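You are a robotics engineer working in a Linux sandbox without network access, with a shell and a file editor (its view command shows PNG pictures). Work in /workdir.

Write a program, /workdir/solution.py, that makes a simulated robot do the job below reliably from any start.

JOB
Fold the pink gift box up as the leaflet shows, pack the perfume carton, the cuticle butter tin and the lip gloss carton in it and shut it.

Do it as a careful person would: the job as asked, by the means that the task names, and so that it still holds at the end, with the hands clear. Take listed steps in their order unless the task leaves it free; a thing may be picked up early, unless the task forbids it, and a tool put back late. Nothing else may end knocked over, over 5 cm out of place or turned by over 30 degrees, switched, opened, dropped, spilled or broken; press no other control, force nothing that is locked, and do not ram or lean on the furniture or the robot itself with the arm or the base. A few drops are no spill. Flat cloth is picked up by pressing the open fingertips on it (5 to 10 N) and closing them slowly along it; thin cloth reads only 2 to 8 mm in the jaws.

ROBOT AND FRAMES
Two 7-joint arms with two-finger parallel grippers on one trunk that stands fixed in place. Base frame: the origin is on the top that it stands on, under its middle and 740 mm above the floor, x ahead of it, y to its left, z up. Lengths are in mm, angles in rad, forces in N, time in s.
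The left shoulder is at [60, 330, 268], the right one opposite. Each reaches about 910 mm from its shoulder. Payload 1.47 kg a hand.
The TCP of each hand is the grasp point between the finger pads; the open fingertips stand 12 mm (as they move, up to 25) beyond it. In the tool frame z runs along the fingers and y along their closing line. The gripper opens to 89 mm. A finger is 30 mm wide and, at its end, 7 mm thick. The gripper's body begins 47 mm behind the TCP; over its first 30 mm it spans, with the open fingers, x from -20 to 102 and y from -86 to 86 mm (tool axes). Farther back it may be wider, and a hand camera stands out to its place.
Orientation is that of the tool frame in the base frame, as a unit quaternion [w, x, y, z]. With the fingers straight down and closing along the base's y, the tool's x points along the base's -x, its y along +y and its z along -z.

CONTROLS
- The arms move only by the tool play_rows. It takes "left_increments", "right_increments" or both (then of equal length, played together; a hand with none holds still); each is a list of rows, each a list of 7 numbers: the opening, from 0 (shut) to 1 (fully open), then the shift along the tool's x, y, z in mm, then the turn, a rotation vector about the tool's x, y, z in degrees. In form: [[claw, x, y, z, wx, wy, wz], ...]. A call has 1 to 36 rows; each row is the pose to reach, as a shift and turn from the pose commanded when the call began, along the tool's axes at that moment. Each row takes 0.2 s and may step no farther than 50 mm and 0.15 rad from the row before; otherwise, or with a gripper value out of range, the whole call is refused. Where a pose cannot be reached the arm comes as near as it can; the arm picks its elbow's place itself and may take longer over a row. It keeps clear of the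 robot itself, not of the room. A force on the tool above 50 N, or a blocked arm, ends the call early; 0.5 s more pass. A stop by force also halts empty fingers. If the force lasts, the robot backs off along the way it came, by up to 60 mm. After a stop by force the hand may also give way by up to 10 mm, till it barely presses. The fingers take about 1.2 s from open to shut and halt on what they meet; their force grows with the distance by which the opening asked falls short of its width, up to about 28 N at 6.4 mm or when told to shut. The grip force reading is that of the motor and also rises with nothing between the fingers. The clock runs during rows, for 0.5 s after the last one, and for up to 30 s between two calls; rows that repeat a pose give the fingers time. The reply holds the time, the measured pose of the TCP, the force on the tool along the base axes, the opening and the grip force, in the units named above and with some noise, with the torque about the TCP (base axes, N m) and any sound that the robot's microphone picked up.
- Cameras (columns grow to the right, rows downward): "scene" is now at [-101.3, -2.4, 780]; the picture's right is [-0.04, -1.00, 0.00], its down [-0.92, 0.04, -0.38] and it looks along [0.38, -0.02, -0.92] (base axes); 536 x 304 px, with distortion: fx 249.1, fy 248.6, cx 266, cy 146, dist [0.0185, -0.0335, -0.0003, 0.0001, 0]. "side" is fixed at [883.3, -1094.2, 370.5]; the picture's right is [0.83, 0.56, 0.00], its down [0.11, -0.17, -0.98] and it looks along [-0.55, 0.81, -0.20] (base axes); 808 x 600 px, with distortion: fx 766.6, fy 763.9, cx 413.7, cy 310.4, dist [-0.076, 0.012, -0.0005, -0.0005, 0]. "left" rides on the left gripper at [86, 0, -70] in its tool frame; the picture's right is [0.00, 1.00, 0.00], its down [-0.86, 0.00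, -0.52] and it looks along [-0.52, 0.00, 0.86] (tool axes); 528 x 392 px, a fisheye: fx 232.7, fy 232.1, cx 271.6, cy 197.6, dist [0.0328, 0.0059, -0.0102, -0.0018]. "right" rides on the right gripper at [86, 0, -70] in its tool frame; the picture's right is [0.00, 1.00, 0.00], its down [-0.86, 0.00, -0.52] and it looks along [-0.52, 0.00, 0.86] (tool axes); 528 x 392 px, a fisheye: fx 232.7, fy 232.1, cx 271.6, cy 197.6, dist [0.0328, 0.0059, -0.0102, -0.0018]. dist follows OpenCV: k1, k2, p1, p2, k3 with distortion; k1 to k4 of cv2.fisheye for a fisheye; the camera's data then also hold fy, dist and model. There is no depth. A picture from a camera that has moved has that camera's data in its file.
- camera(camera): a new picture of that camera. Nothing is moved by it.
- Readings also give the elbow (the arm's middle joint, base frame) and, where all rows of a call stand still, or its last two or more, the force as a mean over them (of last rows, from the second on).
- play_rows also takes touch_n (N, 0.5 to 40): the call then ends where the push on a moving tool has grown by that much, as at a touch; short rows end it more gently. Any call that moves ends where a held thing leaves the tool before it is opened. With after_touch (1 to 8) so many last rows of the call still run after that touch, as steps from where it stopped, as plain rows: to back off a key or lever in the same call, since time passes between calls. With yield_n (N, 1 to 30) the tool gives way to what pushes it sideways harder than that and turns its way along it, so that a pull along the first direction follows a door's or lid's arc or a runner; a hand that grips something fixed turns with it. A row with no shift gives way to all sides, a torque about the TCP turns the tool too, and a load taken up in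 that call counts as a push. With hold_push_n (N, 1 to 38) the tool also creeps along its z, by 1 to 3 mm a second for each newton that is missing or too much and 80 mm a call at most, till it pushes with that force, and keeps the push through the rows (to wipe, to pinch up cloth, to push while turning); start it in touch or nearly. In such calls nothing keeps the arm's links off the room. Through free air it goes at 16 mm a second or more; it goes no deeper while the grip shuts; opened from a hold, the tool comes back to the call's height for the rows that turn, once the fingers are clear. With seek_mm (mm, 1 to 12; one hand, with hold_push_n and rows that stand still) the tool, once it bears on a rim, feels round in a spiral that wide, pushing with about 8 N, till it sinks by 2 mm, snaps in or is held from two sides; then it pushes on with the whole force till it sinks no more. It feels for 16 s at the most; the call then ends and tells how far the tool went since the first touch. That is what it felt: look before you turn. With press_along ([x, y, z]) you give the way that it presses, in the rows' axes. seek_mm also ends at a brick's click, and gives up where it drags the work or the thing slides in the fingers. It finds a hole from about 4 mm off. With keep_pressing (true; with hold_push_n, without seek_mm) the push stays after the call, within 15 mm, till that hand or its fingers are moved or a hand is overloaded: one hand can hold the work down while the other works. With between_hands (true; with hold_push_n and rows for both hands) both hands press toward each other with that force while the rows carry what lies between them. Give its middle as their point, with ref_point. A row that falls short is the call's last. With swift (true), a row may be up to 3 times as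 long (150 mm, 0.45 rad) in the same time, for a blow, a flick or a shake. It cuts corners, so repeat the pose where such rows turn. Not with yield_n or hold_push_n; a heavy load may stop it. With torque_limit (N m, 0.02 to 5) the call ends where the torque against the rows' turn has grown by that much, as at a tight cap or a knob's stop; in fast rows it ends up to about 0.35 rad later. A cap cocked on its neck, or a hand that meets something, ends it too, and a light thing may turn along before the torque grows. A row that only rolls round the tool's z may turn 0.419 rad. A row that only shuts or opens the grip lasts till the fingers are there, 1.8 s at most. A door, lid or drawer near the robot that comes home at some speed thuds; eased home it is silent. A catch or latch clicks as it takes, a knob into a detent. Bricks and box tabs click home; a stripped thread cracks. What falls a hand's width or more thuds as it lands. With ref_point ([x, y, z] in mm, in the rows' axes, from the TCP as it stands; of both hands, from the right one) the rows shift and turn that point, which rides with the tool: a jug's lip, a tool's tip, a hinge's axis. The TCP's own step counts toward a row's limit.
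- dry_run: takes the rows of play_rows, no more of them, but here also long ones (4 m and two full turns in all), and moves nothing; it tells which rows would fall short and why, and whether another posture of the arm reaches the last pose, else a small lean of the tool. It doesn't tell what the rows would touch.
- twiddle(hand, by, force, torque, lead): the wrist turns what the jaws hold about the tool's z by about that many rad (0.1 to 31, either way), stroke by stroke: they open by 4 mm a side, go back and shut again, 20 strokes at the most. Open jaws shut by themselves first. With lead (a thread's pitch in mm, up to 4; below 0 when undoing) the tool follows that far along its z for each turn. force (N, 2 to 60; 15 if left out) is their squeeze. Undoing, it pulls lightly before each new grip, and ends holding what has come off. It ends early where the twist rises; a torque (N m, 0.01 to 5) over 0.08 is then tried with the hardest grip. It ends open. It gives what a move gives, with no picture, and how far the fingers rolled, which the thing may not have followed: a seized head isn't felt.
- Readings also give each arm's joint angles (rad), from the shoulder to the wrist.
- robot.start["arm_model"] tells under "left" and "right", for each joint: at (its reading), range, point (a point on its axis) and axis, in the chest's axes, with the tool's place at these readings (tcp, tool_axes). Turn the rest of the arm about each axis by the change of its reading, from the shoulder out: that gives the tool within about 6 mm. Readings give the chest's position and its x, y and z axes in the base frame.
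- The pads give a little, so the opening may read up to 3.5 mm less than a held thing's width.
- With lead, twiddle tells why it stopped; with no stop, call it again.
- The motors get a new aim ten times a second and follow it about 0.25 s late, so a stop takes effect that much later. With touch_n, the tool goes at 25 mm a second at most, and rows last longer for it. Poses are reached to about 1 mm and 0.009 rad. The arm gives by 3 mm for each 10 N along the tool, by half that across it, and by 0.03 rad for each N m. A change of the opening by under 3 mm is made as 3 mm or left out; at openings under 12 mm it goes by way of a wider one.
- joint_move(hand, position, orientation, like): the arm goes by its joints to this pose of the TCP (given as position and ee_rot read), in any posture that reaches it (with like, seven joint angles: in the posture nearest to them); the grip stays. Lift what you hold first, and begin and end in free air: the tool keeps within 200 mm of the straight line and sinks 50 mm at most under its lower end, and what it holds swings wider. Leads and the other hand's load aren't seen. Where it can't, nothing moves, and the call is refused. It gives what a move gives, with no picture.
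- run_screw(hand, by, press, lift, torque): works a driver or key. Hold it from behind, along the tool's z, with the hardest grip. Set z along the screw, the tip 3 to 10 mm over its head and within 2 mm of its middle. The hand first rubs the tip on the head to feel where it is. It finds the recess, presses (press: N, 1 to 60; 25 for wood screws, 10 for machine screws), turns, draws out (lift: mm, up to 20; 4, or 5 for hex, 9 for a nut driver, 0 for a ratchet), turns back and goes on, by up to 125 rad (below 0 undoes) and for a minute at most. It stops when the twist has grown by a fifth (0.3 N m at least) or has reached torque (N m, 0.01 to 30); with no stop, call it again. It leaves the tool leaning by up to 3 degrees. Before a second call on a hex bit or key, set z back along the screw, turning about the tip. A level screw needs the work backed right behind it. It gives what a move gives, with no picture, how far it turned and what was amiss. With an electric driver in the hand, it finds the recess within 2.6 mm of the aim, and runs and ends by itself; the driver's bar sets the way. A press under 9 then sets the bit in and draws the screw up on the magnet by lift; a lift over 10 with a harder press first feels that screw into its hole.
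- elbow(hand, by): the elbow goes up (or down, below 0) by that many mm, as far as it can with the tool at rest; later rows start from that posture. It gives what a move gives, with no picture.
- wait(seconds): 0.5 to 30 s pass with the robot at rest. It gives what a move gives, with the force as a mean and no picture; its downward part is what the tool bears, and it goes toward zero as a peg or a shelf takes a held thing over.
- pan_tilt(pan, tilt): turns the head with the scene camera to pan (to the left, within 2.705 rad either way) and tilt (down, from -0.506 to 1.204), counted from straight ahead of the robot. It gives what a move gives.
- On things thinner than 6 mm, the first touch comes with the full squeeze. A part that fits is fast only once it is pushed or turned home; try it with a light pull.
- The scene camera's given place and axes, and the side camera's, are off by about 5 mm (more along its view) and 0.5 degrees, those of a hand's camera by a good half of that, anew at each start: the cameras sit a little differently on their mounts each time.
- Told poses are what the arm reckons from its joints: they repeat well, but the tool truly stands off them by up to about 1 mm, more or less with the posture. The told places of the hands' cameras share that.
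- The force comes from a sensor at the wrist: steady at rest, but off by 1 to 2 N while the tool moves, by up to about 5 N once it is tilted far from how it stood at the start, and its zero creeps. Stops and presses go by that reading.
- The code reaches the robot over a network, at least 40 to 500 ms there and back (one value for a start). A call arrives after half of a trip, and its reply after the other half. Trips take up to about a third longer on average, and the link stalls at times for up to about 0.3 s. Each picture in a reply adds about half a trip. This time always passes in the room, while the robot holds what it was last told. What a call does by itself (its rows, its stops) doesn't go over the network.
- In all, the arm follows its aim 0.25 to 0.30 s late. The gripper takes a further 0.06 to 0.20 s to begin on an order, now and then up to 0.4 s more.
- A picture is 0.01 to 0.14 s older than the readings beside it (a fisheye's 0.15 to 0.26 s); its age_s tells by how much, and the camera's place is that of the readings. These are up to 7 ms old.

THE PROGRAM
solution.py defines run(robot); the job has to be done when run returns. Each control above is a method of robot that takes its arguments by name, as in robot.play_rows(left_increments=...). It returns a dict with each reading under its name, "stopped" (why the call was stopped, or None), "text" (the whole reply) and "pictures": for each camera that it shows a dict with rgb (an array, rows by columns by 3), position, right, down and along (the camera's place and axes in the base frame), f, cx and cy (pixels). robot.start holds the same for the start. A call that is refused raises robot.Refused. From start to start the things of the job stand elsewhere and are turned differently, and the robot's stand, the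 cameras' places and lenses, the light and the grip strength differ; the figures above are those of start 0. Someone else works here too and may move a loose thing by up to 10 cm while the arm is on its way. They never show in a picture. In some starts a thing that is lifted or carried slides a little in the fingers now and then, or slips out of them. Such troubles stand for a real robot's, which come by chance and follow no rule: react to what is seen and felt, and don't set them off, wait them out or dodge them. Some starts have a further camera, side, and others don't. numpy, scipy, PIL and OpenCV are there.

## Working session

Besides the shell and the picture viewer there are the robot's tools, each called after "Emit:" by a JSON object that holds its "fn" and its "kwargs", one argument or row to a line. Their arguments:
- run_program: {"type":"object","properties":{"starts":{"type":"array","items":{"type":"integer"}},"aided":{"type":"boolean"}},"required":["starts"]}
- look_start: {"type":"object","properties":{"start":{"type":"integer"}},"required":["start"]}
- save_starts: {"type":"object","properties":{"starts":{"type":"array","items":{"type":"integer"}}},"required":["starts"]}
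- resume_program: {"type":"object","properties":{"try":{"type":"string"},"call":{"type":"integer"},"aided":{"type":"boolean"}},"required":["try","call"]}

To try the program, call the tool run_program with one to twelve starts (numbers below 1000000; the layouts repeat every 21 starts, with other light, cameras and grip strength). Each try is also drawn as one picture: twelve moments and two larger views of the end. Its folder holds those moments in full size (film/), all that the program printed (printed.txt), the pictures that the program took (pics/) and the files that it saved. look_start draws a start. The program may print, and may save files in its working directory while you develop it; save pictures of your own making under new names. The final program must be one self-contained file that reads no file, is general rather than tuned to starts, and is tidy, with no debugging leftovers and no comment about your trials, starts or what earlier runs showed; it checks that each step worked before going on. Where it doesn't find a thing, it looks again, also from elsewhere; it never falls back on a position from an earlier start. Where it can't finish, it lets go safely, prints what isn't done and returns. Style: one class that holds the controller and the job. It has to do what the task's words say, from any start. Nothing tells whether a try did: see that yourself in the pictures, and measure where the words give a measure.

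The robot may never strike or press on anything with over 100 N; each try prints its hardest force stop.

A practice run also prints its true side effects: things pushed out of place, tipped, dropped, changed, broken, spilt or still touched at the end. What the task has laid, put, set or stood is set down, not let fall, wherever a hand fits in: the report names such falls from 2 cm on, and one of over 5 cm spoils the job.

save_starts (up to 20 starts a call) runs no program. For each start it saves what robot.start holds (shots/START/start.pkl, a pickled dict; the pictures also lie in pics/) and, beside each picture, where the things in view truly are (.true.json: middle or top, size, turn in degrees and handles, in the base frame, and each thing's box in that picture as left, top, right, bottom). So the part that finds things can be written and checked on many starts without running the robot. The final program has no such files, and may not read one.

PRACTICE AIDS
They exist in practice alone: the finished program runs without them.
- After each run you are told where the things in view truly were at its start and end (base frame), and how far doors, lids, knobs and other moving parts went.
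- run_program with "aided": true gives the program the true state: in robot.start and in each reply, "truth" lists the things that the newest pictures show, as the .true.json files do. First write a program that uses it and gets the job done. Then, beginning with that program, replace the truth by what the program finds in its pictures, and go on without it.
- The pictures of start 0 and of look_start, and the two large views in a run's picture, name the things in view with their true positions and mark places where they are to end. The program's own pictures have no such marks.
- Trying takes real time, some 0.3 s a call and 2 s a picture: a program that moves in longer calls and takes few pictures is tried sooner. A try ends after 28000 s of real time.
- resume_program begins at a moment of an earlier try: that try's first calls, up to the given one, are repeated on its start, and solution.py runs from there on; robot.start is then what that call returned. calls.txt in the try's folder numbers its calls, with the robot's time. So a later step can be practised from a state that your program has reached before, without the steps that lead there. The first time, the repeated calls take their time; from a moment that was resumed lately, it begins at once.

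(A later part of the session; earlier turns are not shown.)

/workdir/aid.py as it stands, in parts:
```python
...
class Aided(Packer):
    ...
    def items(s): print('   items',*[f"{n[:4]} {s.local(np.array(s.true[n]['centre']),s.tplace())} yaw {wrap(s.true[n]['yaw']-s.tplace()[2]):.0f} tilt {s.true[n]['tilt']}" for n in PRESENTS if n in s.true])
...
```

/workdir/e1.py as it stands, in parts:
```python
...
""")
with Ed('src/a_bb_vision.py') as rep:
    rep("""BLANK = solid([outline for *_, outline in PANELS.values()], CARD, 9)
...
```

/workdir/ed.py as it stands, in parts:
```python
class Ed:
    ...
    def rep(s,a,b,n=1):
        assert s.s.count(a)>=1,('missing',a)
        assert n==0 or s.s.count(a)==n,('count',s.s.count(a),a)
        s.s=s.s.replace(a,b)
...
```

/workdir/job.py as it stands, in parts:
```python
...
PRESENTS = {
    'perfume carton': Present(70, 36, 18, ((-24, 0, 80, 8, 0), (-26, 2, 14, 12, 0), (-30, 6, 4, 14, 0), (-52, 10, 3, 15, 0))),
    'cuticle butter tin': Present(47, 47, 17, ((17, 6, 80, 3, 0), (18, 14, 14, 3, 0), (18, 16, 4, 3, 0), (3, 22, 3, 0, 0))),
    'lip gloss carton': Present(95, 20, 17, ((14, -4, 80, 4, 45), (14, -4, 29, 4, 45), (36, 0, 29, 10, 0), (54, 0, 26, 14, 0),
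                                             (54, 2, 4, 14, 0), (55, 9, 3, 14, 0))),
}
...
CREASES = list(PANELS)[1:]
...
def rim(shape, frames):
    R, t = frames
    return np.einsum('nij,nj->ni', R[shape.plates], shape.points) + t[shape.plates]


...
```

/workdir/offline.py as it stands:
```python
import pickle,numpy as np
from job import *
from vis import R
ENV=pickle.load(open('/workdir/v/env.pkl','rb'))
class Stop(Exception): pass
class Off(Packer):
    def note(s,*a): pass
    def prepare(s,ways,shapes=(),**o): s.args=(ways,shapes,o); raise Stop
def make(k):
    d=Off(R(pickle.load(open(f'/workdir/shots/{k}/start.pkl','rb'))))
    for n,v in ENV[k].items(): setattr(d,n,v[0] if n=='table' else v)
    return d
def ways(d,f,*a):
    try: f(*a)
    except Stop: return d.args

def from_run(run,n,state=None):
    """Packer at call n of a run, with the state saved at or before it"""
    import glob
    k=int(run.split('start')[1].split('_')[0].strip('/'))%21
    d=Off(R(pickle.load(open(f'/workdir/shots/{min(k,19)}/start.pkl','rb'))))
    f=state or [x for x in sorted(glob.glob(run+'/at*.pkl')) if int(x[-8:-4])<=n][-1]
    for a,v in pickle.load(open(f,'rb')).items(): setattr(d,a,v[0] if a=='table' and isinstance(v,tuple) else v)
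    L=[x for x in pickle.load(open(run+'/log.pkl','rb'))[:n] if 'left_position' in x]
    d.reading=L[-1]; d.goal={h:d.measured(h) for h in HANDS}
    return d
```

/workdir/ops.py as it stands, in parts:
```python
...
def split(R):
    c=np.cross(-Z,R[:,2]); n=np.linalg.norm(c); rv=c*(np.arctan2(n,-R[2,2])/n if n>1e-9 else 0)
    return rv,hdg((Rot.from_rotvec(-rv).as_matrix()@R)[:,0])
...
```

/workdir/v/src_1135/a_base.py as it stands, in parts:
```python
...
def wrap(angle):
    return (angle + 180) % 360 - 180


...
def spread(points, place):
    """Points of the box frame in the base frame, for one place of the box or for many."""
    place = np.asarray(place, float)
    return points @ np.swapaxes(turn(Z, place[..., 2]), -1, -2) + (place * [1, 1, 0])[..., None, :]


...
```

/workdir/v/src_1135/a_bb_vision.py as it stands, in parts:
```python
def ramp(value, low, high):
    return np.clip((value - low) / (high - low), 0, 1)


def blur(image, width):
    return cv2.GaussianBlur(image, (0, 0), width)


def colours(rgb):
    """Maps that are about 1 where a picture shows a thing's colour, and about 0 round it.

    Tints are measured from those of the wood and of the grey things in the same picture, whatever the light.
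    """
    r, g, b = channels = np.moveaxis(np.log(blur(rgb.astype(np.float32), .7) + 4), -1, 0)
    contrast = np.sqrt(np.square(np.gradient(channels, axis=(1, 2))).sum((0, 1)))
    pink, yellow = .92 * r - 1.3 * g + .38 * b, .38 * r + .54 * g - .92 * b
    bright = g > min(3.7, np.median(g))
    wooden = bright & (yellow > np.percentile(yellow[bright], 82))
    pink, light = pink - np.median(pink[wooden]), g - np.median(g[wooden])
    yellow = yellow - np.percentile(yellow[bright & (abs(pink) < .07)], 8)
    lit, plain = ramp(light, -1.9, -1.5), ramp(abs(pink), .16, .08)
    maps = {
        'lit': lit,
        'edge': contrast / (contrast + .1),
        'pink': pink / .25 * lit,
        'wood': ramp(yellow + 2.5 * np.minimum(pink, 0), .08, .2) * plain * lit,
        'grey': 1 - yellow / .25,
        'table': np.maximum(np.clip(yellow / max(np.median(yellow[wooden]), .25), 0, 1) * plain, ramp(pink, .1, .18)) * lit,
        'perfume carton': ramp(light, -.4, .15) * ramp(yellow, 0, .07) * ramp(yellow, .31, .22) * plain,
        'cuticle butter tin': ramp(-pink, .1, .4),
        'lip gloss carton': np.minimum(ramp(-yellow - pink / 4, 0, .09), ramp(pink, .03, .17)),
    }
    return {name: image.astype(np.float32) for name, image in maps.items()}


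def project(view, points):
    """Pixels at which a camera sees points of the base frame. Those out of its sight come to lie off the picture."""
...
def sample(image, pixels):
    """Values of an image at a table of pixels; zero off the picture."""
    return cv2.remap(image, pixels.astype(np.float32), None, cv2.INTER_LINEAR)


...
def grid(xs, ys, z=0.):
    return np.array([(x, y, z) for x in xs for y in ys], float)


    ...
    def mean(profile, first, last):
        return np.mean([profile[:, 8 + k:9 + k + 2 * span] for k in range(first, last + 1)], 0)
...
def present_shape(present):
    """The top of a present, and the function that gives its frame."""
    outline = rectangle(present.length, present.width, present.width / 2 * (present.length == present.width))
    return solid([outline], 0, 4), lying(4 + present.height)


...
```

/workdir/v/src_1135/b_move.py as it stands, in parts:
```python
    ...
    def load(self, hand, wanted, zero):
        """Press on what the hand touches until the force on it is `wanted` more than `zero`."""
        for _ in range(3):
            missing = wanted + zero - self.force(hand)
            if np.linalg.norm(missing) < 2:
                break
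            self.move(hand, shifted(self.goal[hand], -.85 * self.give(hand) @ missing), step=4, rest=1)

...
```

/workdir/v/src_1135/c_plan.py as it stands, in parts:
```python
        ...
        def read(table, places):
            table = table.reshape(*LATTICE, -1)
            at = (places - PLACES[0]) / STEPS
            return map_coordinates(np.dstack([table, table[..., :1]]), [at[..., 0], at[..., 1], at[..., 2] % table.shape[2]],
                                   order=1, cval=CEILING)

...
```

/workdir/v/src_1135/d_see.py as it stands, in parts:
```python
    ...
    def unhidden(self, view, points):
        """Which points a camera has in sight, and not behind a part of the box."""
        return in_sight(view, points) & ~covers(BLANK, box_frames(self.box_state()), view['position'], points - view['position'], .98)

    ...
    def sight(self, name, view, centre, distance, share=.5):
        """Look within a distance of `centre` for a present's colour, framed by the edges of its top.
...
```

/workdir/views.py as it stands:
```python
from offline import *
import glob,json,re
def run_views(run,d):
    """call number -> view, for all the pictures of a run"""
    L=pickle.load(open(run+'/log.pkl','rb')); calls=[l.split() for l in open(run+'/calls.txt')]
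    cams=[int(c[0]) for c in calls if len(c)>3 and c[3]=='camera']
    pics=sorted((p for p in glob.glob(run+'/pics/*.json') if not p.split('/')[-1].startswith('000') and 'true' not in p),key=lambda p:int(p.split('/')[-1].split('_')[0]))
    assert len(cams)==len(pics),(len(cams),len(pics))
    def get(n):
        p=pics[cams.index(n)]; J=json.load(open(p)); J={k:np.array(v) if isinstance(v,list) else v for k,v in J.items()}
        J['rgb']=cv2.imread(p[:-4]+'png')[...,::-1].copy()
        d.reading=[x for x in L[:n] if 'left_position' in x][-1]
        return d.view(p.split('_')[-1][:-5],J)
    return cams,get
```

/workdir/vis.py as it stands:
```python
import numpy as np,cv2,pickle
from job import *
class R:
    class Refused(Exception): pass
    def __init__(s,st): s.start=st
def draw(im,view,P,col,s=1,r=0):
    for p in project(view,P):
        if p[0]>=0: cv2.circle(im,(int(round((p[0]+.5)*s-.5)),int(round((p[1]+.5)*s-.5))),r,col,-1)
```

```bash
cd /workdir; export OMP_NUM_THREADS=1; cat > t15.py <<'E'
from views import *
import sys
np.set_printoptions(precision=2,suppress=True,linewidth=200)
def one(run,n,name,centre=None,dist=220,out=None):
    run='runs/'+run; d=from_run(run,n); 
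    import glob
    lk=[x for x in sorted(glob.glob(run+'/look*.pkl')) if int(x[-8:-4])<=n][-1]; T=pickle.load(open(lk,'rb'))['truth']
    cams,get=run_views(run,d); v=get(n); rec=[]
    d.note=lambda *a: rec.append(a)
    t=d.true[name]; c=np.r_[t['centre'][:2],t['yaw']] if centre is None else centre
    ok=d.sight(name,v,c,dist); a=rec[-1]
    print(n,name,ok,a[2],'true',t['centre'],t['yaw'],'merit %.2f edges %.2f within %.2f without %.2f'%(a[3],np.mean(a[4]>.45),a[5].mean(),a[6].mean()))
    shape,frames=present_shape(PRESENTS[name]); px=project(v,spread(rim(shape,frames(np.zeros(3))),a[2])[None])[0]
    im=v['rgb'].copy(); m=np.dstack([np.uint8(np.clip(v['maps'][k],0,1)*255) for k in (name,name,name)]); e=np.dstack([np.uint8(v['maps']['edge']*255)]*3)
    S=3; cx,cy=px.mean(0).astype(int); tiles=[]
    for I in (im,m,e):
        I=cv2.resize(I,None,fx=S,fy=S,interpolation=cv2.INTER_CUBIC)
        for p in px: cv2.circle(I,tuple(int(x) for x in (p+.5)*S),1,(0,255,0),-1)
        I=cv2.copyMakeBorder(I,300,300,300,300,0); tiles.append(I[cy*S+300-210:cy*S+300+210,cx*S+300-240:cx*S+300+240])
    return np.hstack(tiles)
if __name__=='__main__':
    ims=[one('087_start72',516,'perfume carton',np.array([223,-46,0])),one('087_start125',728,'lip gloss carton',dist=15),one('087_start123',697,'lip gloss carton',dist=15)]
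    cv2.imwrite('v/a.png',np.vstack(ims)[...,::-1])
E
python t15.py;  awk -F'[# ]' '$2>=760' runs/087_start110/full.txt | grep -v " view " | cut -c1-200
```

```text
516 perfume carton False [223. -46. 165.] true [505.0, 166.0, 13.0] -70.0 merit 0.98 edges 1.00 within 0.15 without 0.00
728 lip gloss carton True [164.  498.   94.5] true [163.0, 498.0, 13.0] -85.0 merit 0.98 edges 1.00 within 0.30 without 0.00
697 lip gloss carton True [ 167. -529.  108.] true [158.0, -501.0, 13.0] -71.0 merit 1.03 edges 0.91 within 0.68 without 0.02
#760 [2235/130] shut 71 0.9 | tuck=105 lid=68 | l[ 2. -1. 20.] r[-1. -0.  0.] [ 302. -186.   91.]
#761 [2237/130] shut 76 1.7 | tuck=102 lid=73 | l[ 2. -1. 19.] r[-2.  1.  2.] [ 302. -186.   91.]
#762 [2238/130] shut 83 1.7 | tuck=98 lid=80 | l[ 2. -2. 19.] r[-2. -0.  1.] [ 302. -186.   91.]
#763 [2240/130] shut 91 1.4 | tuck=90 front=89 lid=89 | l[ 2. -1. 20.] r[-2. -1.  2.] [ 302. -186.   91.]
#765 [2247/130] released | tuck=101 lid=75 | l[ 2. -1. 20.] r[-1. -2. -0.] [ 302. -186.   91.]
#776 [2272/135]* look 3 0.71 [ 302. -186.   91.] err u+3.2 v+0.1 y-0.9 lid=75+0 tuck=101-4 w+=89+0 w-=90+2
#776 [2272/135] STEP press the lid home
#776 [2272/135] 0.3 right [ 301.8 -182.8   90.1] None
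#780 [2280/136]  confirm right 0.92 67 err u+6.8 v-0.1 y-0.1 tuck=101-4 o+=90+3
#782 [2287/136] pressed 61.52486757270876 | lid=91 tuck=88 back=91 | l[ 0. -0. -0.] r[-4.  3. 14.] [ 302. -186.   91.]
#785 [2293/136] square right [ 1.4 -0.8  0.   2.7 -0.1  1.2 -1.3] [1.239, -0.689, 0.188, 2.721, -0.297, 1.248, -1.126] |  | l[ 0. -0. -0.] r[-1. -1. -1.] [ 302. -186.   91.]
#788 [2297/138]* look 2 0.85 [ 302. -186.   91.] err u+2.8 v+0.6 y+0.0 lid=91-1 tuck=88+8
#788 [2297/138]* PRINT The box is folded, packed and shut.
```

View /workdir/v/a.png

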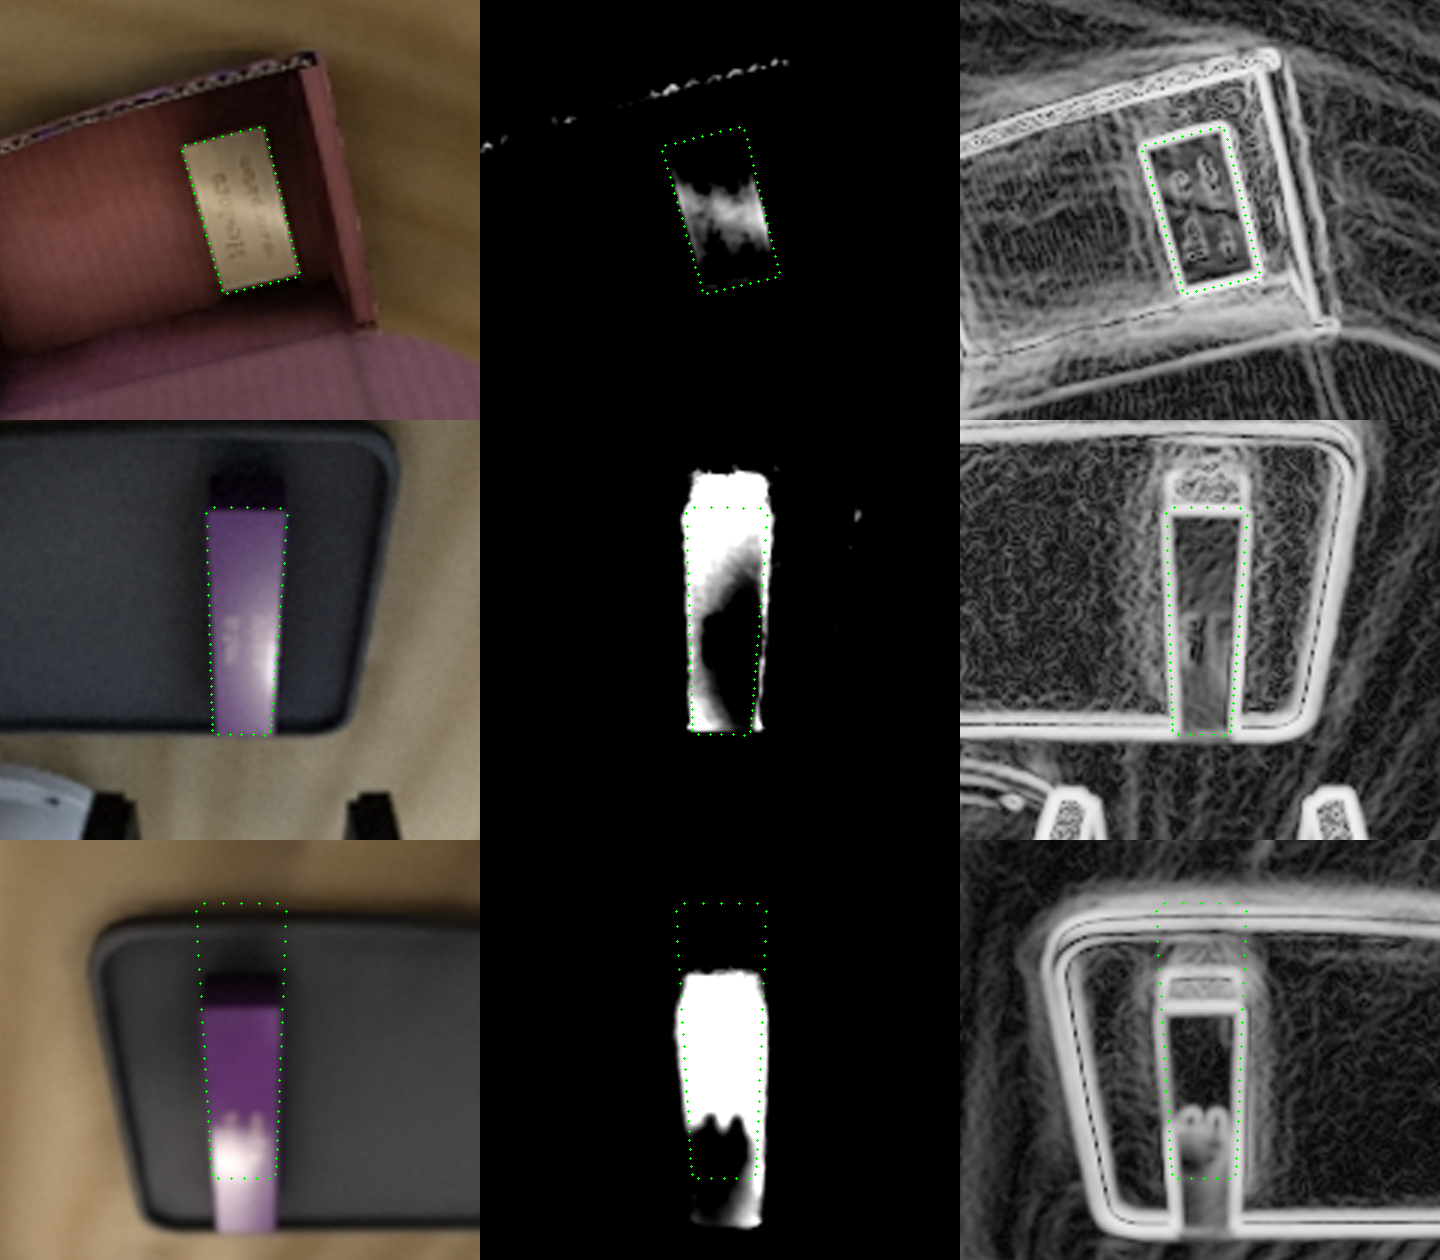

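```bash
cd /workdir; export OMP_NUM_THREADS=1; cat > mkset.py <<'E'
from views import *
import glob
def arr(s): return np.array([float(x) for x in s.split()])
NM={'perf':'perfume carton','cuti':'cuticle butter tin','lip':'lip gloss carton'}
S=[]
for run in sorted(glob.glob('runs/08[67]_*')):
    lines=[l for l in open(run+'/full.txt') if ' sight ' in l]; by={}
    for l in lines:
        m=re.match(r'#(\d+) \S+\s+sight (\w+)\s+(\w+) (\S+) (\S+) (\d) \[(.*?)\] \[(.*?)\] \((.*?), (.*?)\)',l)
        if m: by.setdefault(int(m[1]),{})[NM[m[2]]]=(arr(m[8]),float(m[9]),float(m[10]),int(m[6]),arr(m[7]))
    for n,ps in by.items():
        d=from_run(run,n); lk=[x for x in sorted(glob.glob(run+'/look*.pkl')) if int(x[-8:-4])<=n][-1]; T=pickle.load(open(lk,'rb'))['truth']
        cams,get=run_views(run,d); v=get(n); v.pop('maps')
        true={k:np.r_[spread(p[0][None],T[:3])[0,:2],T[2]+p[1]] for k,p in ps.items()}
        S.append(dict(run=run,n=n,view=v,true=true,box=T,old={k:p[3:] for k,p in ps.items()},local={k:p[0] for k,p in ps.items()},folds=d.folds,tray=d.tray,pick=len(ps)==1))
    print(run,len(by),flush=True)
pickle.dump(S,open('v/sightset.pkl','wb'))
E
time python mkset.py; ls v | tr '\n' ' '; df -h /workdir | tail -1
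```

```text
runs/086_start100 9
runs/086_start103 8
runs/086_start66 9
runs/086_start67 10
runs/086_start69 18
runs/086_start70 8
runs/086_start72 0
runs/086_start74 9
runs/086_start81 9
runs/086_start86 0
runs/087_start110 11
runs/087_start115 11
runs/087_start116 10
runs/087_start118 10
runs/087_start120 11
runs/087_start121 9
runs/087_start122 10
runs/087_start123 11
runs/087_start125 13
runs/087_start66 9
runs/087_start72 11
runs/087_start86 9
R.pkl a.png b.png b2.png c.png d.png dry.txt dry1.txt dry2.txt env.pkl env2.pkl env_old.pkl leafviews.pkl m.png o1 o2 plots.png prof3.out s1.log s2.log s9a.pkl s9b.pkl s9c.pkl s9d.pkl s9e.pkl s9f.pkl s9g.pkl s9h.pkl s9i.pkl s9j.pkl s9k.pkl s9l.pkl s9m.pkl s9p.pkl sights.pkl sightset.pkl sim src_0130 src_0330 src_0415 src_0550 src_0615 src_0650 src_0820 src_1010 src_1030 src_1135 sv.png t.png t.py t11.png whole_solution.py /dev/vda        252G   22G   60G  27% /
real	0m16.007s
user	0m12.358s
sys	0m1.741s
```

```bash
cd /workdir; export OMP_NUM_THREADS=1; cat > t16.py <<'E'
from offline import *
S=pickle.load(open('v/sightset.pkl','rb'))
def raw(rgb):
    r, g, b = np.moveaxis(np.log(blur(rgb.astype(np.float32), .7) + 4), -1, 0)
    pink, yellow = .92 * r - 1.3 * g + .38 * b, .38 * r + .54 * g - .92 * b
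    bright = g > min(3.7, np.median(g))
    wooden = bright & (yellow > np.percentile(yellow[bright], 82))
    pink, light = pink - np.median(pink[wooden]), g - np.median(g[wooden])
    yellow = yellow - np.percentile(yellow[bright & (abs(pink) < .07)], 8)
    return pink,yellow,light,np.median(yellow[wooden])
import sys
name=[n for n in PRESENTS if n.startswith(sys.argv[1])][0]; P=PRESENTS[name]; d=make(0)
tiles=[]
for s in S:
    if name not in s['true']: continue
    v=s['view']; d.place=s['box'][:3]; d.folds.update(zip(CREASES,s['box'][3:])); t=s['true'][name]
    G=grid(np.linspace(-.8,.8,96)*P.length,np.linspace(-1,1,48)*max(P.width,25),4+P.height); W=spread(G,t)
    inner=(abs(G[:,0])<.42*P.length)&(abs(G[:,1])<.3*P.width)
    if d.unhidden(v,W[inner]).mean()<.8: continue
    px=project(v,W[None]); im=np.dstack([sample(v['rgb'][...,c].astype(np.float32),px)[0].reshape(96,48) for c in range(3)])
    m=sample(colours(v['rgb'])[name],px)[0].reshape(96,48)*255
    T=np.uint8(np.hstack([im,np.dstack([m]*3)])); cv2.putText(T,s['run'].split('start')[1]+':'+str(s['n']),(0,9),0,.33,(255,255,0)); tiles.append(T)
    R=raw(v['rgb']); vals=[sample(x,px)[0][inner] for x in R[:3]]
    if len(sys.argv)>2: print(s['run'][-10:],s['n'],'in' if abs(s['local'][name][:2]).max()<90 else '  ','tint %.2f'%(m.ravel()[inner].mean()/255),*[np.percentile(x,(10,90)).round(2) for x in vals],'%.2f'%R[3])
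while len(tiles)%14: tiles.append(tiles[0]*0)
cv2.imwrite('v/a.png',np.vstack([np.hstack(tiles[k:k+14]) for k in range(0,len(tiles),14)])[...,::-1])
E
python t16.py lip; cp v/a.png v/b.png; python t16.py perf p | sort -k4 | awk '/ in /' | sort -t't' -k4 | cut -c1-120 | head -70
```

```text
87_start72 514 in tint 0.00 [0.   0.04] [0.34 0.47] [-0.21  0.14] 0.52
87_start72 521 in tint 0.03 [-0.    0.02] [0.3  0.36] [0.04 0.31] 0.55
87_start72 526 in tint 0.09 [-0.    0.02] [0.28 0.38] [-0.03  0.22] 0.50
86_start69 602 in tint 0.13 [0.01 0.34] [0.13 0.37] [-0.36  0.27] 0.48
87_start72 516 in tint 0.17 [-0.    0.01] [0.26 0.34] [0.28 0.72] 0.59
7_start121 646 in tint 0.20 [0.01 0.06] [0.14 0.25] [-0.52 -0.15] 0.30
7_start121 647 in tint 0.21 [0.01 0.06] [0.14 0.24] [-0.51 -0.15] 0.30
87_start86 678 in tint 0.23 [0.03 0.1 ] [0.05 0.2 ] [-0.6  -0.08] 0.26
86_start67 610 in tint 0.25 [0.01 0.06] [0.1 0.2] [-0.49 -0.12] 0.29
86_start67 611 in tint 0.25 [0.01 0.06] [0.1 0.2] [-0.49 -0.12] 0.29
86_start69 558 in tint 0.26 [-0.    0.03] [0.26 0.37] [-0.11  0.34] 0.44
86_start69 579 in tint 0.26 [0.   0.04] [0.25 0.36] [-0.16  0.23] 0.46
87_start86 658 in tint 0.26 [0.02 0.11] [0.17 0.32] [-0.59  0.03] 0.39
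86_start69 618 in tint 0.28 [-0.    0.02] [0.26 0.33] [-0.08  0.36] 0.46
86_start69 616 in tint 0.28 [-0.    0.03] [0.26 0.33] [-0.08  0.36] 0.47
6_start100 674 in tint 0.28 [0.01 0.05] [0.09 0.2 ] [-0.49 -0.02] 0.26
6_start100 675 in tint 0.28 [0.01 0.05] [0.1 0.2] [-0.5  -0.02] 0.26
86_start69 617 in tint 0.29 [0.   0.03] [0.25 0.33] [-0.08  0.36] 0.47
86_start69 600 in tint 0.34 [-0.    0.03] [0.25 0.32] [-0.05  0.37] 0.47
86_start69 621 in tint 0.35 [-0.    0.02] [0.25 0.32] [-0.15  0.26] 0.45
7_start121 607 in tint 0.35 [-0.    0.04] [0.25 0.37] [-0.19  0.19] 0.41
7_start116 598 in tint 0.36 [0.   0.06] [0.22 0.34] [-0.27  0.09] 0.38
7_start116 623 in tint 0.43 [0.   0.05] [0.17 0.29] [-0.32 -0.  ] 0.34
86_start69 604 in tint 0.44 [0.   0.02] [0.24 0.3 ] [-0.06  0.43] 0.45
7_start116 659 in tint 0.45 [0.   0.04] [0.23 0.29] [-0.18  0.12] 0.37
7_start116 660 in tint 0.46 [0.   0.03] [0.22 0.29] [-0.18  0.12] 0.37
87_start66 665 in tint 0.47 [0.01 0.06] [0.13 0.25] [-0.35  0.02] 0.32
7_start110 590 in tint 0.52 [0.   0.04] [0.22 0.3 ] [-0.29  0.21] 0.36
86_start70 659 in tint 0.52 [0.   0.05] [0.17 0.25] [-0.45  0.19] 0.33
86_start81 685 in tint 0.53 [-0.    0.04] [0.2  0.32] [-0.33  0.26] 0.38
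7_start110 615 in tint 0.53 [-0.    0.04] [0.21 0.28] [-0.33  0.19] 0.37
7_start110 617 in tint 0.54 [-0.    0.04] [0.21 0.29] [-0.34  0.19] 0.37
86_start70 701 in tint 0.54 [0.   0.03] [0.22 0.27] [-0.17  0.08] 0.38
86_start70 700 in tint 0.54 [0.   0.03] [0.22 0.27] [-0.17  0.09] 0.38
7_start110 616 in tint 0.54 [0.   0.04] [0.2  0.28] [-0.32  0.19] 0.37
87_start66 644 in tint 0.55 [0.   0.04] [0.18 0.25] [-0.26  0.07] 0.36
7_start110 571 in tint 0.56 [-0.01  0.04] [0.19 0.29] [-0.35  0.25] 0.34
86_start67 584 in tint 0.59 [0.01 0.05] [0.03 0.19] [-0.2   0.15] 0.27
86_start66 624 in tint 0.63 [0.   0.06] [0.13 0.25] [-0.26  0.11] 0.33
6_start103 628 in tint 0.63 [0.01 0.1 ] [0.1  0.21] [-0.37  0.25] 0.29
7_start115 671 in tint 0.66 [-0.    0.03] [0.21 0.3 ] [-0.01  0.34] 0.44
86_start66 607 in tint 0.68 [-0.    0.06] [0.18 0.29] [-0.15  0.27] 0.38
7_start118 589 in tint 0.68 [-0.01  0.04] [0.17 0.28] [-0.19  0.36] 0.35
7_start123 759 in tint 0.68 [0.01 0.03] [0.17 0.22] [-0.15  0.08] 0.35
7_start115 669 in tint 0.69 [-0.01  0.02] [0.21 0.29] [0.07 0.4 ] 0.47
87_start86 704 in tint 0.69 [0.   0.03] [0.19 0.29] [-0.06  0.21] 0.39
7_start121 649 in tint 0.70 [-0.    0.02] [0.18 0.27] [-0.13  0.31] 0.38
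87_start86 703 in tint 0.71 [0.   0.04] [0.2  0.29] [-0.06  0.2 ] 0.39
86_start70 678 in tint 0.71 [0.   0.05] [0.18 0.29] [-0.1   0.35] 0.36
7_start121 626 in tint 0.75 [-0.01  0.04] [0.15 0.26] [-0.14  0.2 ] 0.31
7_start110 621 in tint 0.77 [-0.01  0.03] [0.16 0.25] [-0.14  0.27] 0.20
7_start115 641 in tint 0.78 [-0.01  0.03] [0.17 0.28] [0.08 0.45] 0.37
7_start123 674 in tint 0.80 [-0.01  0.03] [0.16 0.24] [-0.22  0.4 ] 0.38
7_start115 621 in tint 0.81 [-0.    0.03] [0.19 0.28] [0.14 0.43] 0.42
7_start120 537 in tint 0.81 [0.02 0.05] [0.11 0.16] [-0.09  0.22] 0.25
86_start67 567 in tint 0.83 [0.01 0.05] [0.08 0.19] [-0.1   0.21] 0.29
6_start100 633 in tint 0.85 [-0.01  0.02] [0.03 0.12] [0.11 0.38] 0.27
86_start67 614 in tint 0.85 [0.   0.02] [0.1  0.15] [-0.08  0.28] 0.31
7_start123 693 in tint 0.86 [-0.01  0.03] [0.19 0.26] [0.09 0.38] 0.39
86_start81 727 in tint 0.87 [0.   0.03] [0.11 0.27] [0.14 0.57] 0.41
86_start81 729 in tint 0.87 [0.   0.03] [0.11 0.27] [0.16 0.57] 0.41
86_start81 728 in tint 0.88 [0.   0.03] [0.12 0.27] [0.16 0.57] 0.41
7_start125 724 in tint 0.89 [0.01 0.04] [0.14 0.22] [0.   0.35] 0.30
87_start66 685 in tint 0.90 [-0.01  0.02] [0.15 0.22] [-0.01  0.28] 0.36
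87_start66 686 in tint 0.90 [-0.01  0.02] [0.15 0.22] [-0.01  0.29] 0.37
86_start81 707 in tint 0.90 [0.   0.03] [0.1  0.26] [0.14 0.58] 0.40
6_start103 670 in tint 0.92 [-0.    0.02] [0.09 0.15] [0.   0.32] 0.28
86_start66 649 in tint 0.92 [-0.01  0.02] [0.13 0.21] [0.02 0.33] 0.35
6_start103 671 in tint 0.92 [0.   0.02] [0.09 0.15] [0.01 0.32] 0.28
7_start120 559 in tint 0.92 [0.02 0.04] [0.14 0.18] [0.03 0.25] 0.28
```

View /workdir/v/b.png

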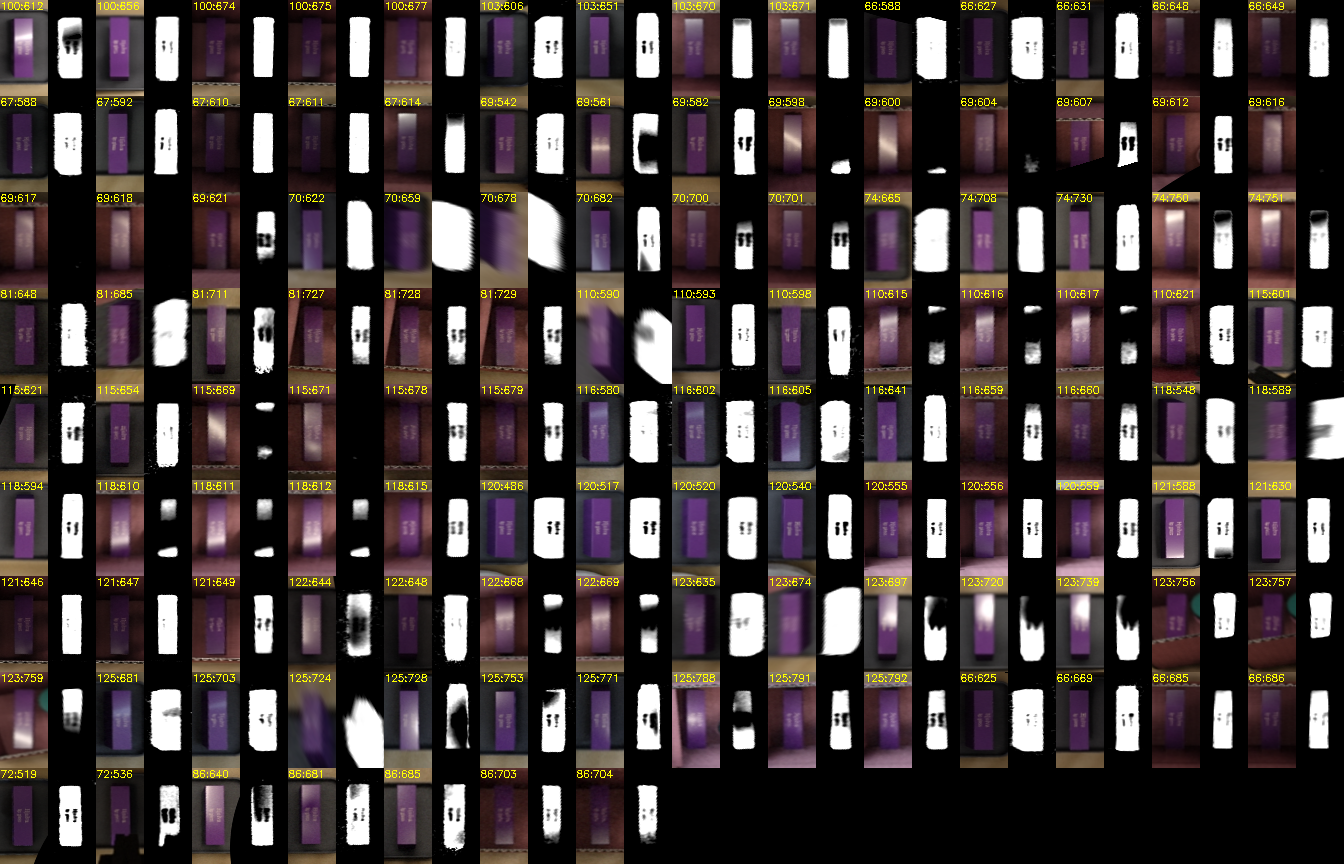

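View /workdir/v/a.png

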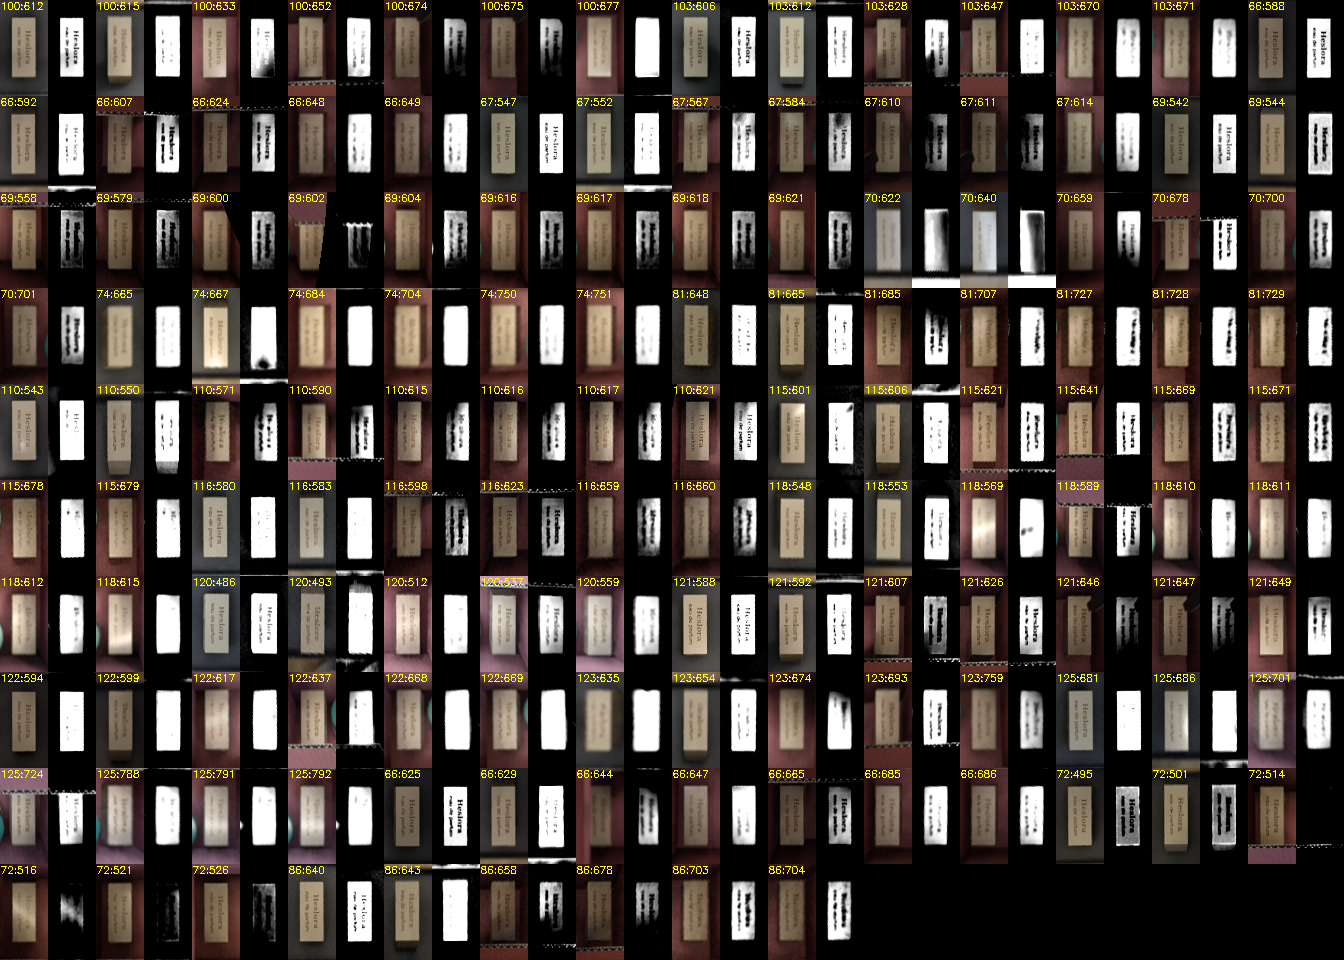

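```bash
cd /workdir; export OMP_NUM_THREADS=1; cat > t17.py <<'E'
from offline import *
import sys,time
np.set_printoptions(precision=1,suppress=True,linewidth=200)
S=pickle.load(open('v/sightset.pkl','rb')); d=make(0); d.locked={1,-1}
stat=Counter(); errs={n:[] for n in PRESENTS}; rng=np.random.default_rng(0); t0=time.time()
for s in S:
    v=dict(s['view']); v['maps']=colours(v['rgb']); d.place=s['box'][:3]+rng.normal(0,(1.5,1.5,.5)); d.folds.update(zip(CREASES,s['box'][3:]))
    for name,t in s['true'].items():
        if len(sys.argv)>1 and not name.startswith(sys.argv[1]): continue
        if s['run'].endswith('087_start125') and s['n']==728: t=np.array([164,498,95.])
        P=PRESENTS[name]; shape,frames=present_shape(P); top=spread(rim(shape,frames(np.zeros(3))),t); vis=d.unhidden(v,top).mean()
        rec=[]; d.note=lambda *a: rec.append(a); d.presents={}
        ok=d.sight(name,v,t+np.r_[rng.normal(0,5 if s['pick'] else 40,2),0],15 if s['pick'] else 220,.5 if s['pick'] else .6)
        a=rec[-1]; e=np.linalg.norm((a[2]-t)[:2]); ey=abs(wrap(2*(a[2][2]-t[2]))/2)*(name[0]!='c'); where='pick' if s['pick'] else 'box' if abs(s['local'][name][:2]).max()<90 else 'out'
        res=('good' if e<6 and ey<6 else 'BAD') if ok else 'miss' if vis>.85 else 'hid'
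        stat[name[:4],where,res]+=1
        if res=='good': errs[name].append(e)
        if res in('BAD','miss') : print(res,s['run'][-11:],s['n'],name[:4],where,'vis %.2f e %.0f %.0f dist %.0f merit %.2f edges %.2f within %.2f without %.2f'%(vis,e,ey,np.linalg.norm(top.mean(0)-v['position']),a[3],np.mean(a[4]>.45),a[5].mean(),a[6].mean()),flush=True)
for n in PRESENTS:
    if errs[n]: print(n[:4],{k[1]+' '+k[2]:c for k,c in sorted(stat.items()) if k[0]==n[:4]},'err %.1f %.1f'%(np.mean(errs[n]),np.max(errs[n])))
print(time.time()-t0)
E
python t17.py
```

```text
miss 86_start100 674 perf box vis 0.87 e 191 2 dist 209 merit 0.00 edges 0.00 within 0.00 without 0.00
miss 86_start100 675 perf box vis 0.87 e 192 2 dist 209 merit 0.00 edges 0.00 within 0.00 without 0.00
miss 086_start67 610 perf box vis 0.85 e 2 0 dist 212 merit 1.00 edges 1.00 within 0.23 without 0.00
miss 086_start67 611 perf box vis 0.85 e 2 0 dist 212 merit 0.99 edges 1.00 within 0.24 without 0.00
miss 086_start69 558 perf box vis 1.00 e 0 0 dist 198 merit 0.99 edges 1.00 within 0.23 without 0.00
miss 086_start69 561 lip  out vis 1.00 e 21 20 dist 205 merit 0.81 edges 0.62 within 0.57 without 0.01
miss 086_start69 598 lip  box vis 1.00 e 38 81 dist 188 merit 0.75 edges 0.81 within 0.27 without 0.00
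miss 086_start69 600 lip  box vis 1.00 e 0 0 dist 310 merit 0.87 edges 1.00 within 0.07 without 0.00
miss 086_start69 604 cuti box vis 1.00 e 2 0 dist 315 merit 0.95 edges 1.00 within 0.15 without 0.00
miss 086_start69 604 lip  box vis 1.00 e 342 72 dist 321 merit 0.00 edges 0.00 within 0.00 without 0.00
miss 086_start69 616 cuti box vis 1.00 e 2 0 dist 314 merit 0.98 edges 1.00 within 0.25 without 0.00
miss 086_start69 616 lip  box vis 1.00 e 275 54 dist 315 merit 0.00 edges 0.00 within 0.00 without 0.00
miss 086_start69 617 lip  box vis 1.00 e 327 24 dist 315 merit 0.00 edges 0.00 within 0.00 without 0.00
miss 086_start69 618 lip  box vis 1.00 e 1 0 dist 315 merit 0.83 edges 1.00 within 0.00 without 0.00
BAD 086_start81 707 lip  out vis 0.66 e 23 1 dist 320 merit 1.18 edges 0.94 within 0.86 without 0.00
BAD 87_start110 543 lip  out vis 0.64 e 11 0 dist 186 merit 1.19 edges 0.98 within 0.77 without 0.00
miss 87_start110 615 cuti box vis 1.00 e 3 0 dist 318 merit 0.96 edges 1.00 within 0.24 without 0.00
miss 87_start110 616 cuti box vis 1.00 e 3 0 dist 318 merit 0.96 edges 1.00 within 0.23 without 0.00
miss 87_start110 617 cuti box vis 1.00 e 3 0 dist 318 merit 0.96 edges 1.00 within 0.23 without 0.00
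miss 87_start115 669 lip  box vis 1.00 e 44 90 dist 311 merit 0.75 edges 0.84 within 0.22 without 0.00
miss 87_start115 671 lip  box vis 1.00 e 17 3 dist 309 merit 0.00 edges 0.00 within 0.00 without 0.00
miss 87_start118 610 cuti box vis 1.00 e 2 0 dist 312 merit 0.98 edges 1.00 within 0.25 without 0.00
BAD 87_start118 610 lip  box vis 1.00 e 6 0 dist 307 merit 0.89 edges 1.00 within 0.28 without 0.00
miss 87_start118 611 cuti box vis 1.00 e 1 0 dist 312 merit 0.97 edges 1.00 within 0.24 without 0.00
miss 87_start118 612 cuti box vis 1.00 e 2 0 dist 312 merit 0.97 edges 1.00 within 0.24 without 0.00
BAD 87_start123 693 lip  out vis 0.60 e 3 10 dist 362 merit 1.11 edges 1.00 within 0.86 without 0.05
BAD 87_start123 697 lip  pick vis 1.00 e 30 1 dist 207 merit 1.04 edges 0.91 within 0.68 without 0.01
BAD 87_start123 720 lip  out vis 1.00 e 30 0 dist 286 merit 1.08 edges 0.93 within 0.71 without 0.00
BAD 87_start123 739 lip  pick vis 0.81 e 32 0 dist 221 merit 1.05 edges 0.91 within 0.72 without 0.00
miss 87_start125 724 lip  out vis 1.00 e 70 14 dist 502 merit 0.92 edges 0.93 within 0.86 without 0.34
BAD 87_start125 728 lip  pick vis 1.00 e 32 1 dist 205 merit 0.98 edges 0.95 within 0.50 without 0.01
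BAD 087_start72 495 lip  out vis 0.52 e 20 0 dist 185 merit 1.04 edges 0.93 within 0.64 without 0.00
miss 087_start72 516 perf box vis 1.00 e 1 0 dist 311 merit 0.98 edges 1.00 within 0.15 without 0.00
miss 087_start72 521 perf box vis 1.00 e 1 0 dist 319 merit 0.93 edges 1.00 within 0.06 without 0.00
miss 087_start72 526 perf box vis 1.00 e 272 18 dist 308 merit 0.72 edges 0.80 within 0.80 without 0.40
BAD 087_start72 526 lip  out vis 0.50 e 18 40 dist 561 merit 1.03 edges 0.98 within 0.80 without 0.16
miss 087_start86 678 perf box vis 1.00 e 2 0 dist 193 merit 0.97 edges 1.00 within 0.23 without 0.00
perf {'box good': 81, 'box hid': 35, 'box miss': 9, 'out good': 20, 'pick good': 20} err 1.3 4.2
cuti {'box good': 68, 'box hid': 13, 'box miss': 8, 'out good': 28, 'out hid': 28, 'pick good': 19} err 1.4 5.8
lip  {'box BAD': 1, 'box good': 48, 'box hid': 4, 'box miss': 8, 'out BAD': 6, 'out good': 38, 'out hid': 38, 'out miss': 2, 'pick BAD': 3, 'pick good': 18} err 1.5 4.9
28.08076500892639
```

```bash
cd /workdir; export OMP_NUM_THREADS=1; cat > /tmp/e3.py <<'E'
from ed import Ed
with Ed('src/a_bb_vision.py') as rep:
    rep('''    maps = {
        'lit': lit,''','''    ripe, square = yellow / max(np.median(yellow[wooden]), .25), np.ones((61, 61))
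    boxed = cv2.morphologyEx(cv2.morphologyEx(ramp(pink, .1, .18), cv2.MORPH_CLOSE, square), cv2.MORPH_OPEN, square)
    purple = np.minimum(ramp(-yellow - pink / 4, 0, .09), ramp(pink, .03, .17))
    glare = ramp(pink, .03, .1) * (1 - boxed) * cv2.dilate(blur(purple, 2), square)
    maps = {
        'lit': lit,''')
    rep("np.clip(yellow / max(np.median(yellow[wooden]), .25), 0, 1)","np.clip(ripe, 0, 1)")
    rep('''ramp(light, -.4, .15) * ramp(yellow, 0, .07) * ramp(yellow, .31, .22) * plain,''','''ramp(light + .5 * boxed, -.4, .15) * ramp(yellow, 0, .07) * np.maximum(ramp(ripe, .8, .6), boxed) * plain,''')
    rep("ramp(-pink, .1, .4),","ramp(-pink + .07 * boxed, .1, .3),")
    rep("np.minimum(ramp(-yellow - pink / 4, 0, .09), ramp(pink, .03, .17)),\n    }","np.maximum(purple, glare),\n    }")
E
python /tmp/e3.py; python build.py; python t17.py
```

```text
miss 086_start69 598 lip  box vis 1.00 e 38 81 dist 188 merit 0.75 edges 0.81 within 0.27 without 0.00
miss 086_start69 600 lip  box vis 1.00 e 0 0 dist 310 merit 0.87 edges 1.00 within 0.07 without 0.00
miss 086_start69 604 lip  box vis 1.00 e 342 72 dist 321 merit 0.00 edges 0.00 within 0.00 without 0.00
miss 086_start69 616 lip  box vis 1.00 e 275 54 dist 315 merit 0.00 edges 0.00 within 0.00 without 0.00
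miss 086_start69 617 lip  box vis 1.00 e 327 24 dist 315 merit 0.00 edges 0.00 within 0.00 without 0.00
miss 086_start69 618 lip  box vis 1.00 e 1 0 dist 315 merit 0.83 edges 1.00 within 0.00 without 0.00
BAD 086_start70 659 lip  out vis 1.00 e 15 0 dist 593 merit 1.13 edges 0.98 within 0.93 without 0.06
BAD 086_start70 678 lip  out vis 1.00 e 6 3 dist 523 merit 1.07 edges 1.00 within 0.98 without 0.16
BAD 086_start81 707 lip  out vis 0.66 e 23 1 dist 320 merit 1.18 edges 0.94 within 0.86 without 0.00
BAD 87_start110 543 lip  out vis 0.64 e 11 0 dist 186 merit 1.25 edges 0.98 within 0.89 without 0.00
miss 87_start115 669 lip  box vis 1.00 e 64 70 dist 311 merit 0.71 edges 0.78 within 0.28 without 0.03
miss 87_start115 671 lip  box vis 1.00 e 17 3 dist 309 merit 0.00 edges 0.00 within 0.00 without 0.00
miss 87_start118 610 lip  box vis 1.00 e 0 0 dist 307 merit 0.88 edges 1.00 within 0.28 without 0.01
miss 87_start118 612 lip  box vis 1.00 e 1 0 dist 307 merit 0.88 edges 1.00 within 0.28 without 0.01
BAD 87_start123 674 lip  out vis 1.00 e 8 1 dist 453 merit 1.14 edges 0.95 within 1.00 without 0.12
BAD 87_start123 739 lip  pick vis 0.81 e 10 0 dist 221 merit 1.17 edges 1.00 within 0.81 without 0.00
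BAD 87_start125 707 lip  out vis 0.62 e 11 0 dist 182 merit 1.18 edges 0.95 within 0.87 without 0.01
miss 87_start125 724 lip  out vis 1.00 e 70 14 dist 502 merit 0.92 edges 0.93 within 0.90 without 0.36
BAD 087_start72 495 lip  out vis 0.52 e 19 0 dist 185 merit 1.07 edges 0.98 within 0.72 without 0.03
perf {'box good': 93, 'box hid': 32, 'out good': 20, 'pick good': 20} err 1.2 4.2
cuti {'box good': 76, 'box hid': 13, 'out good': 28, 'out hid': 28, 'pick good': 19} err 1.5 5.8
lip  {'box good': 47, 'box hid': 4, 'box miss': 10, 'out BAD': 7, 'out good': 36, 'out hid': 40, 'out miss': 1, 'pick BAD': 1, 'pick good': 20} err 1.6 5.5
28.245883464813232
```

```bash
cd /workdir; export OMP_NUM_THREADS=1; cat > t18.py <<'E'
exec(open('t16.py').read().split('import sys')[0])
name='lip gloss carton'; P=PRESENTS[name]; d=make(0); tiles=[]
for s in S:
    if name not in s['true'] or abs(s['local'][name][:2]).max()>90: continue
    v=s['view']; d.place=s['box'][:3]; d.folds.update(zip(CREASES,s['box'][3:])); t=s['true'][name]
    G=grid(np.linspace(-.8,.8,96)*P.length,np.linspace(-1,1,48)*40,4+P.height); W=spread(G,t)
    inner=(abs(G[:,0])<.42*P.length)&(abs(G[:,1])<.3*P.width)
    if d.unhidden(v,W[inner]).mean()<.8: continue
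    px=project(v,W[None]); im=np.dstack([sample(v['rgb'][...,c].astype(np.float32),px)[0].reshape(96,48) for c in range(3)])
    pink,yellow,light,w=raw(v['rgb']); y=blur(yellow,1)
    a=cv2.morphologyEx(y,cv2.MORPH_BLACKHAT,np.ones((35,35)))
    m=[sample(x.astype(np.float32),px)[0].reshape(96,48)*255 for x in (colours(v['rgb'])[name],ramp(a,.07,.16)*ramp(pink,.05,.12))]
    T=np.uint8(np.hstack([im]+[np.dstack([x]*3) for x in m])); cv2.putText(T,s['run'].split('start')[1]+':'+str(s['n']),(0,9),0,.33,(255,255,0)); tiles.append(T)
while len(tiles)%9: tiles.append(tiles[0]*0)
cv2.imwrite('v/a.png',np.vstack([np.hstack(tiles[k:k+9]) for k in range(0,len(tiles),9)])[...,::-1])
E
python t18.py
```

```text
(no output)
```

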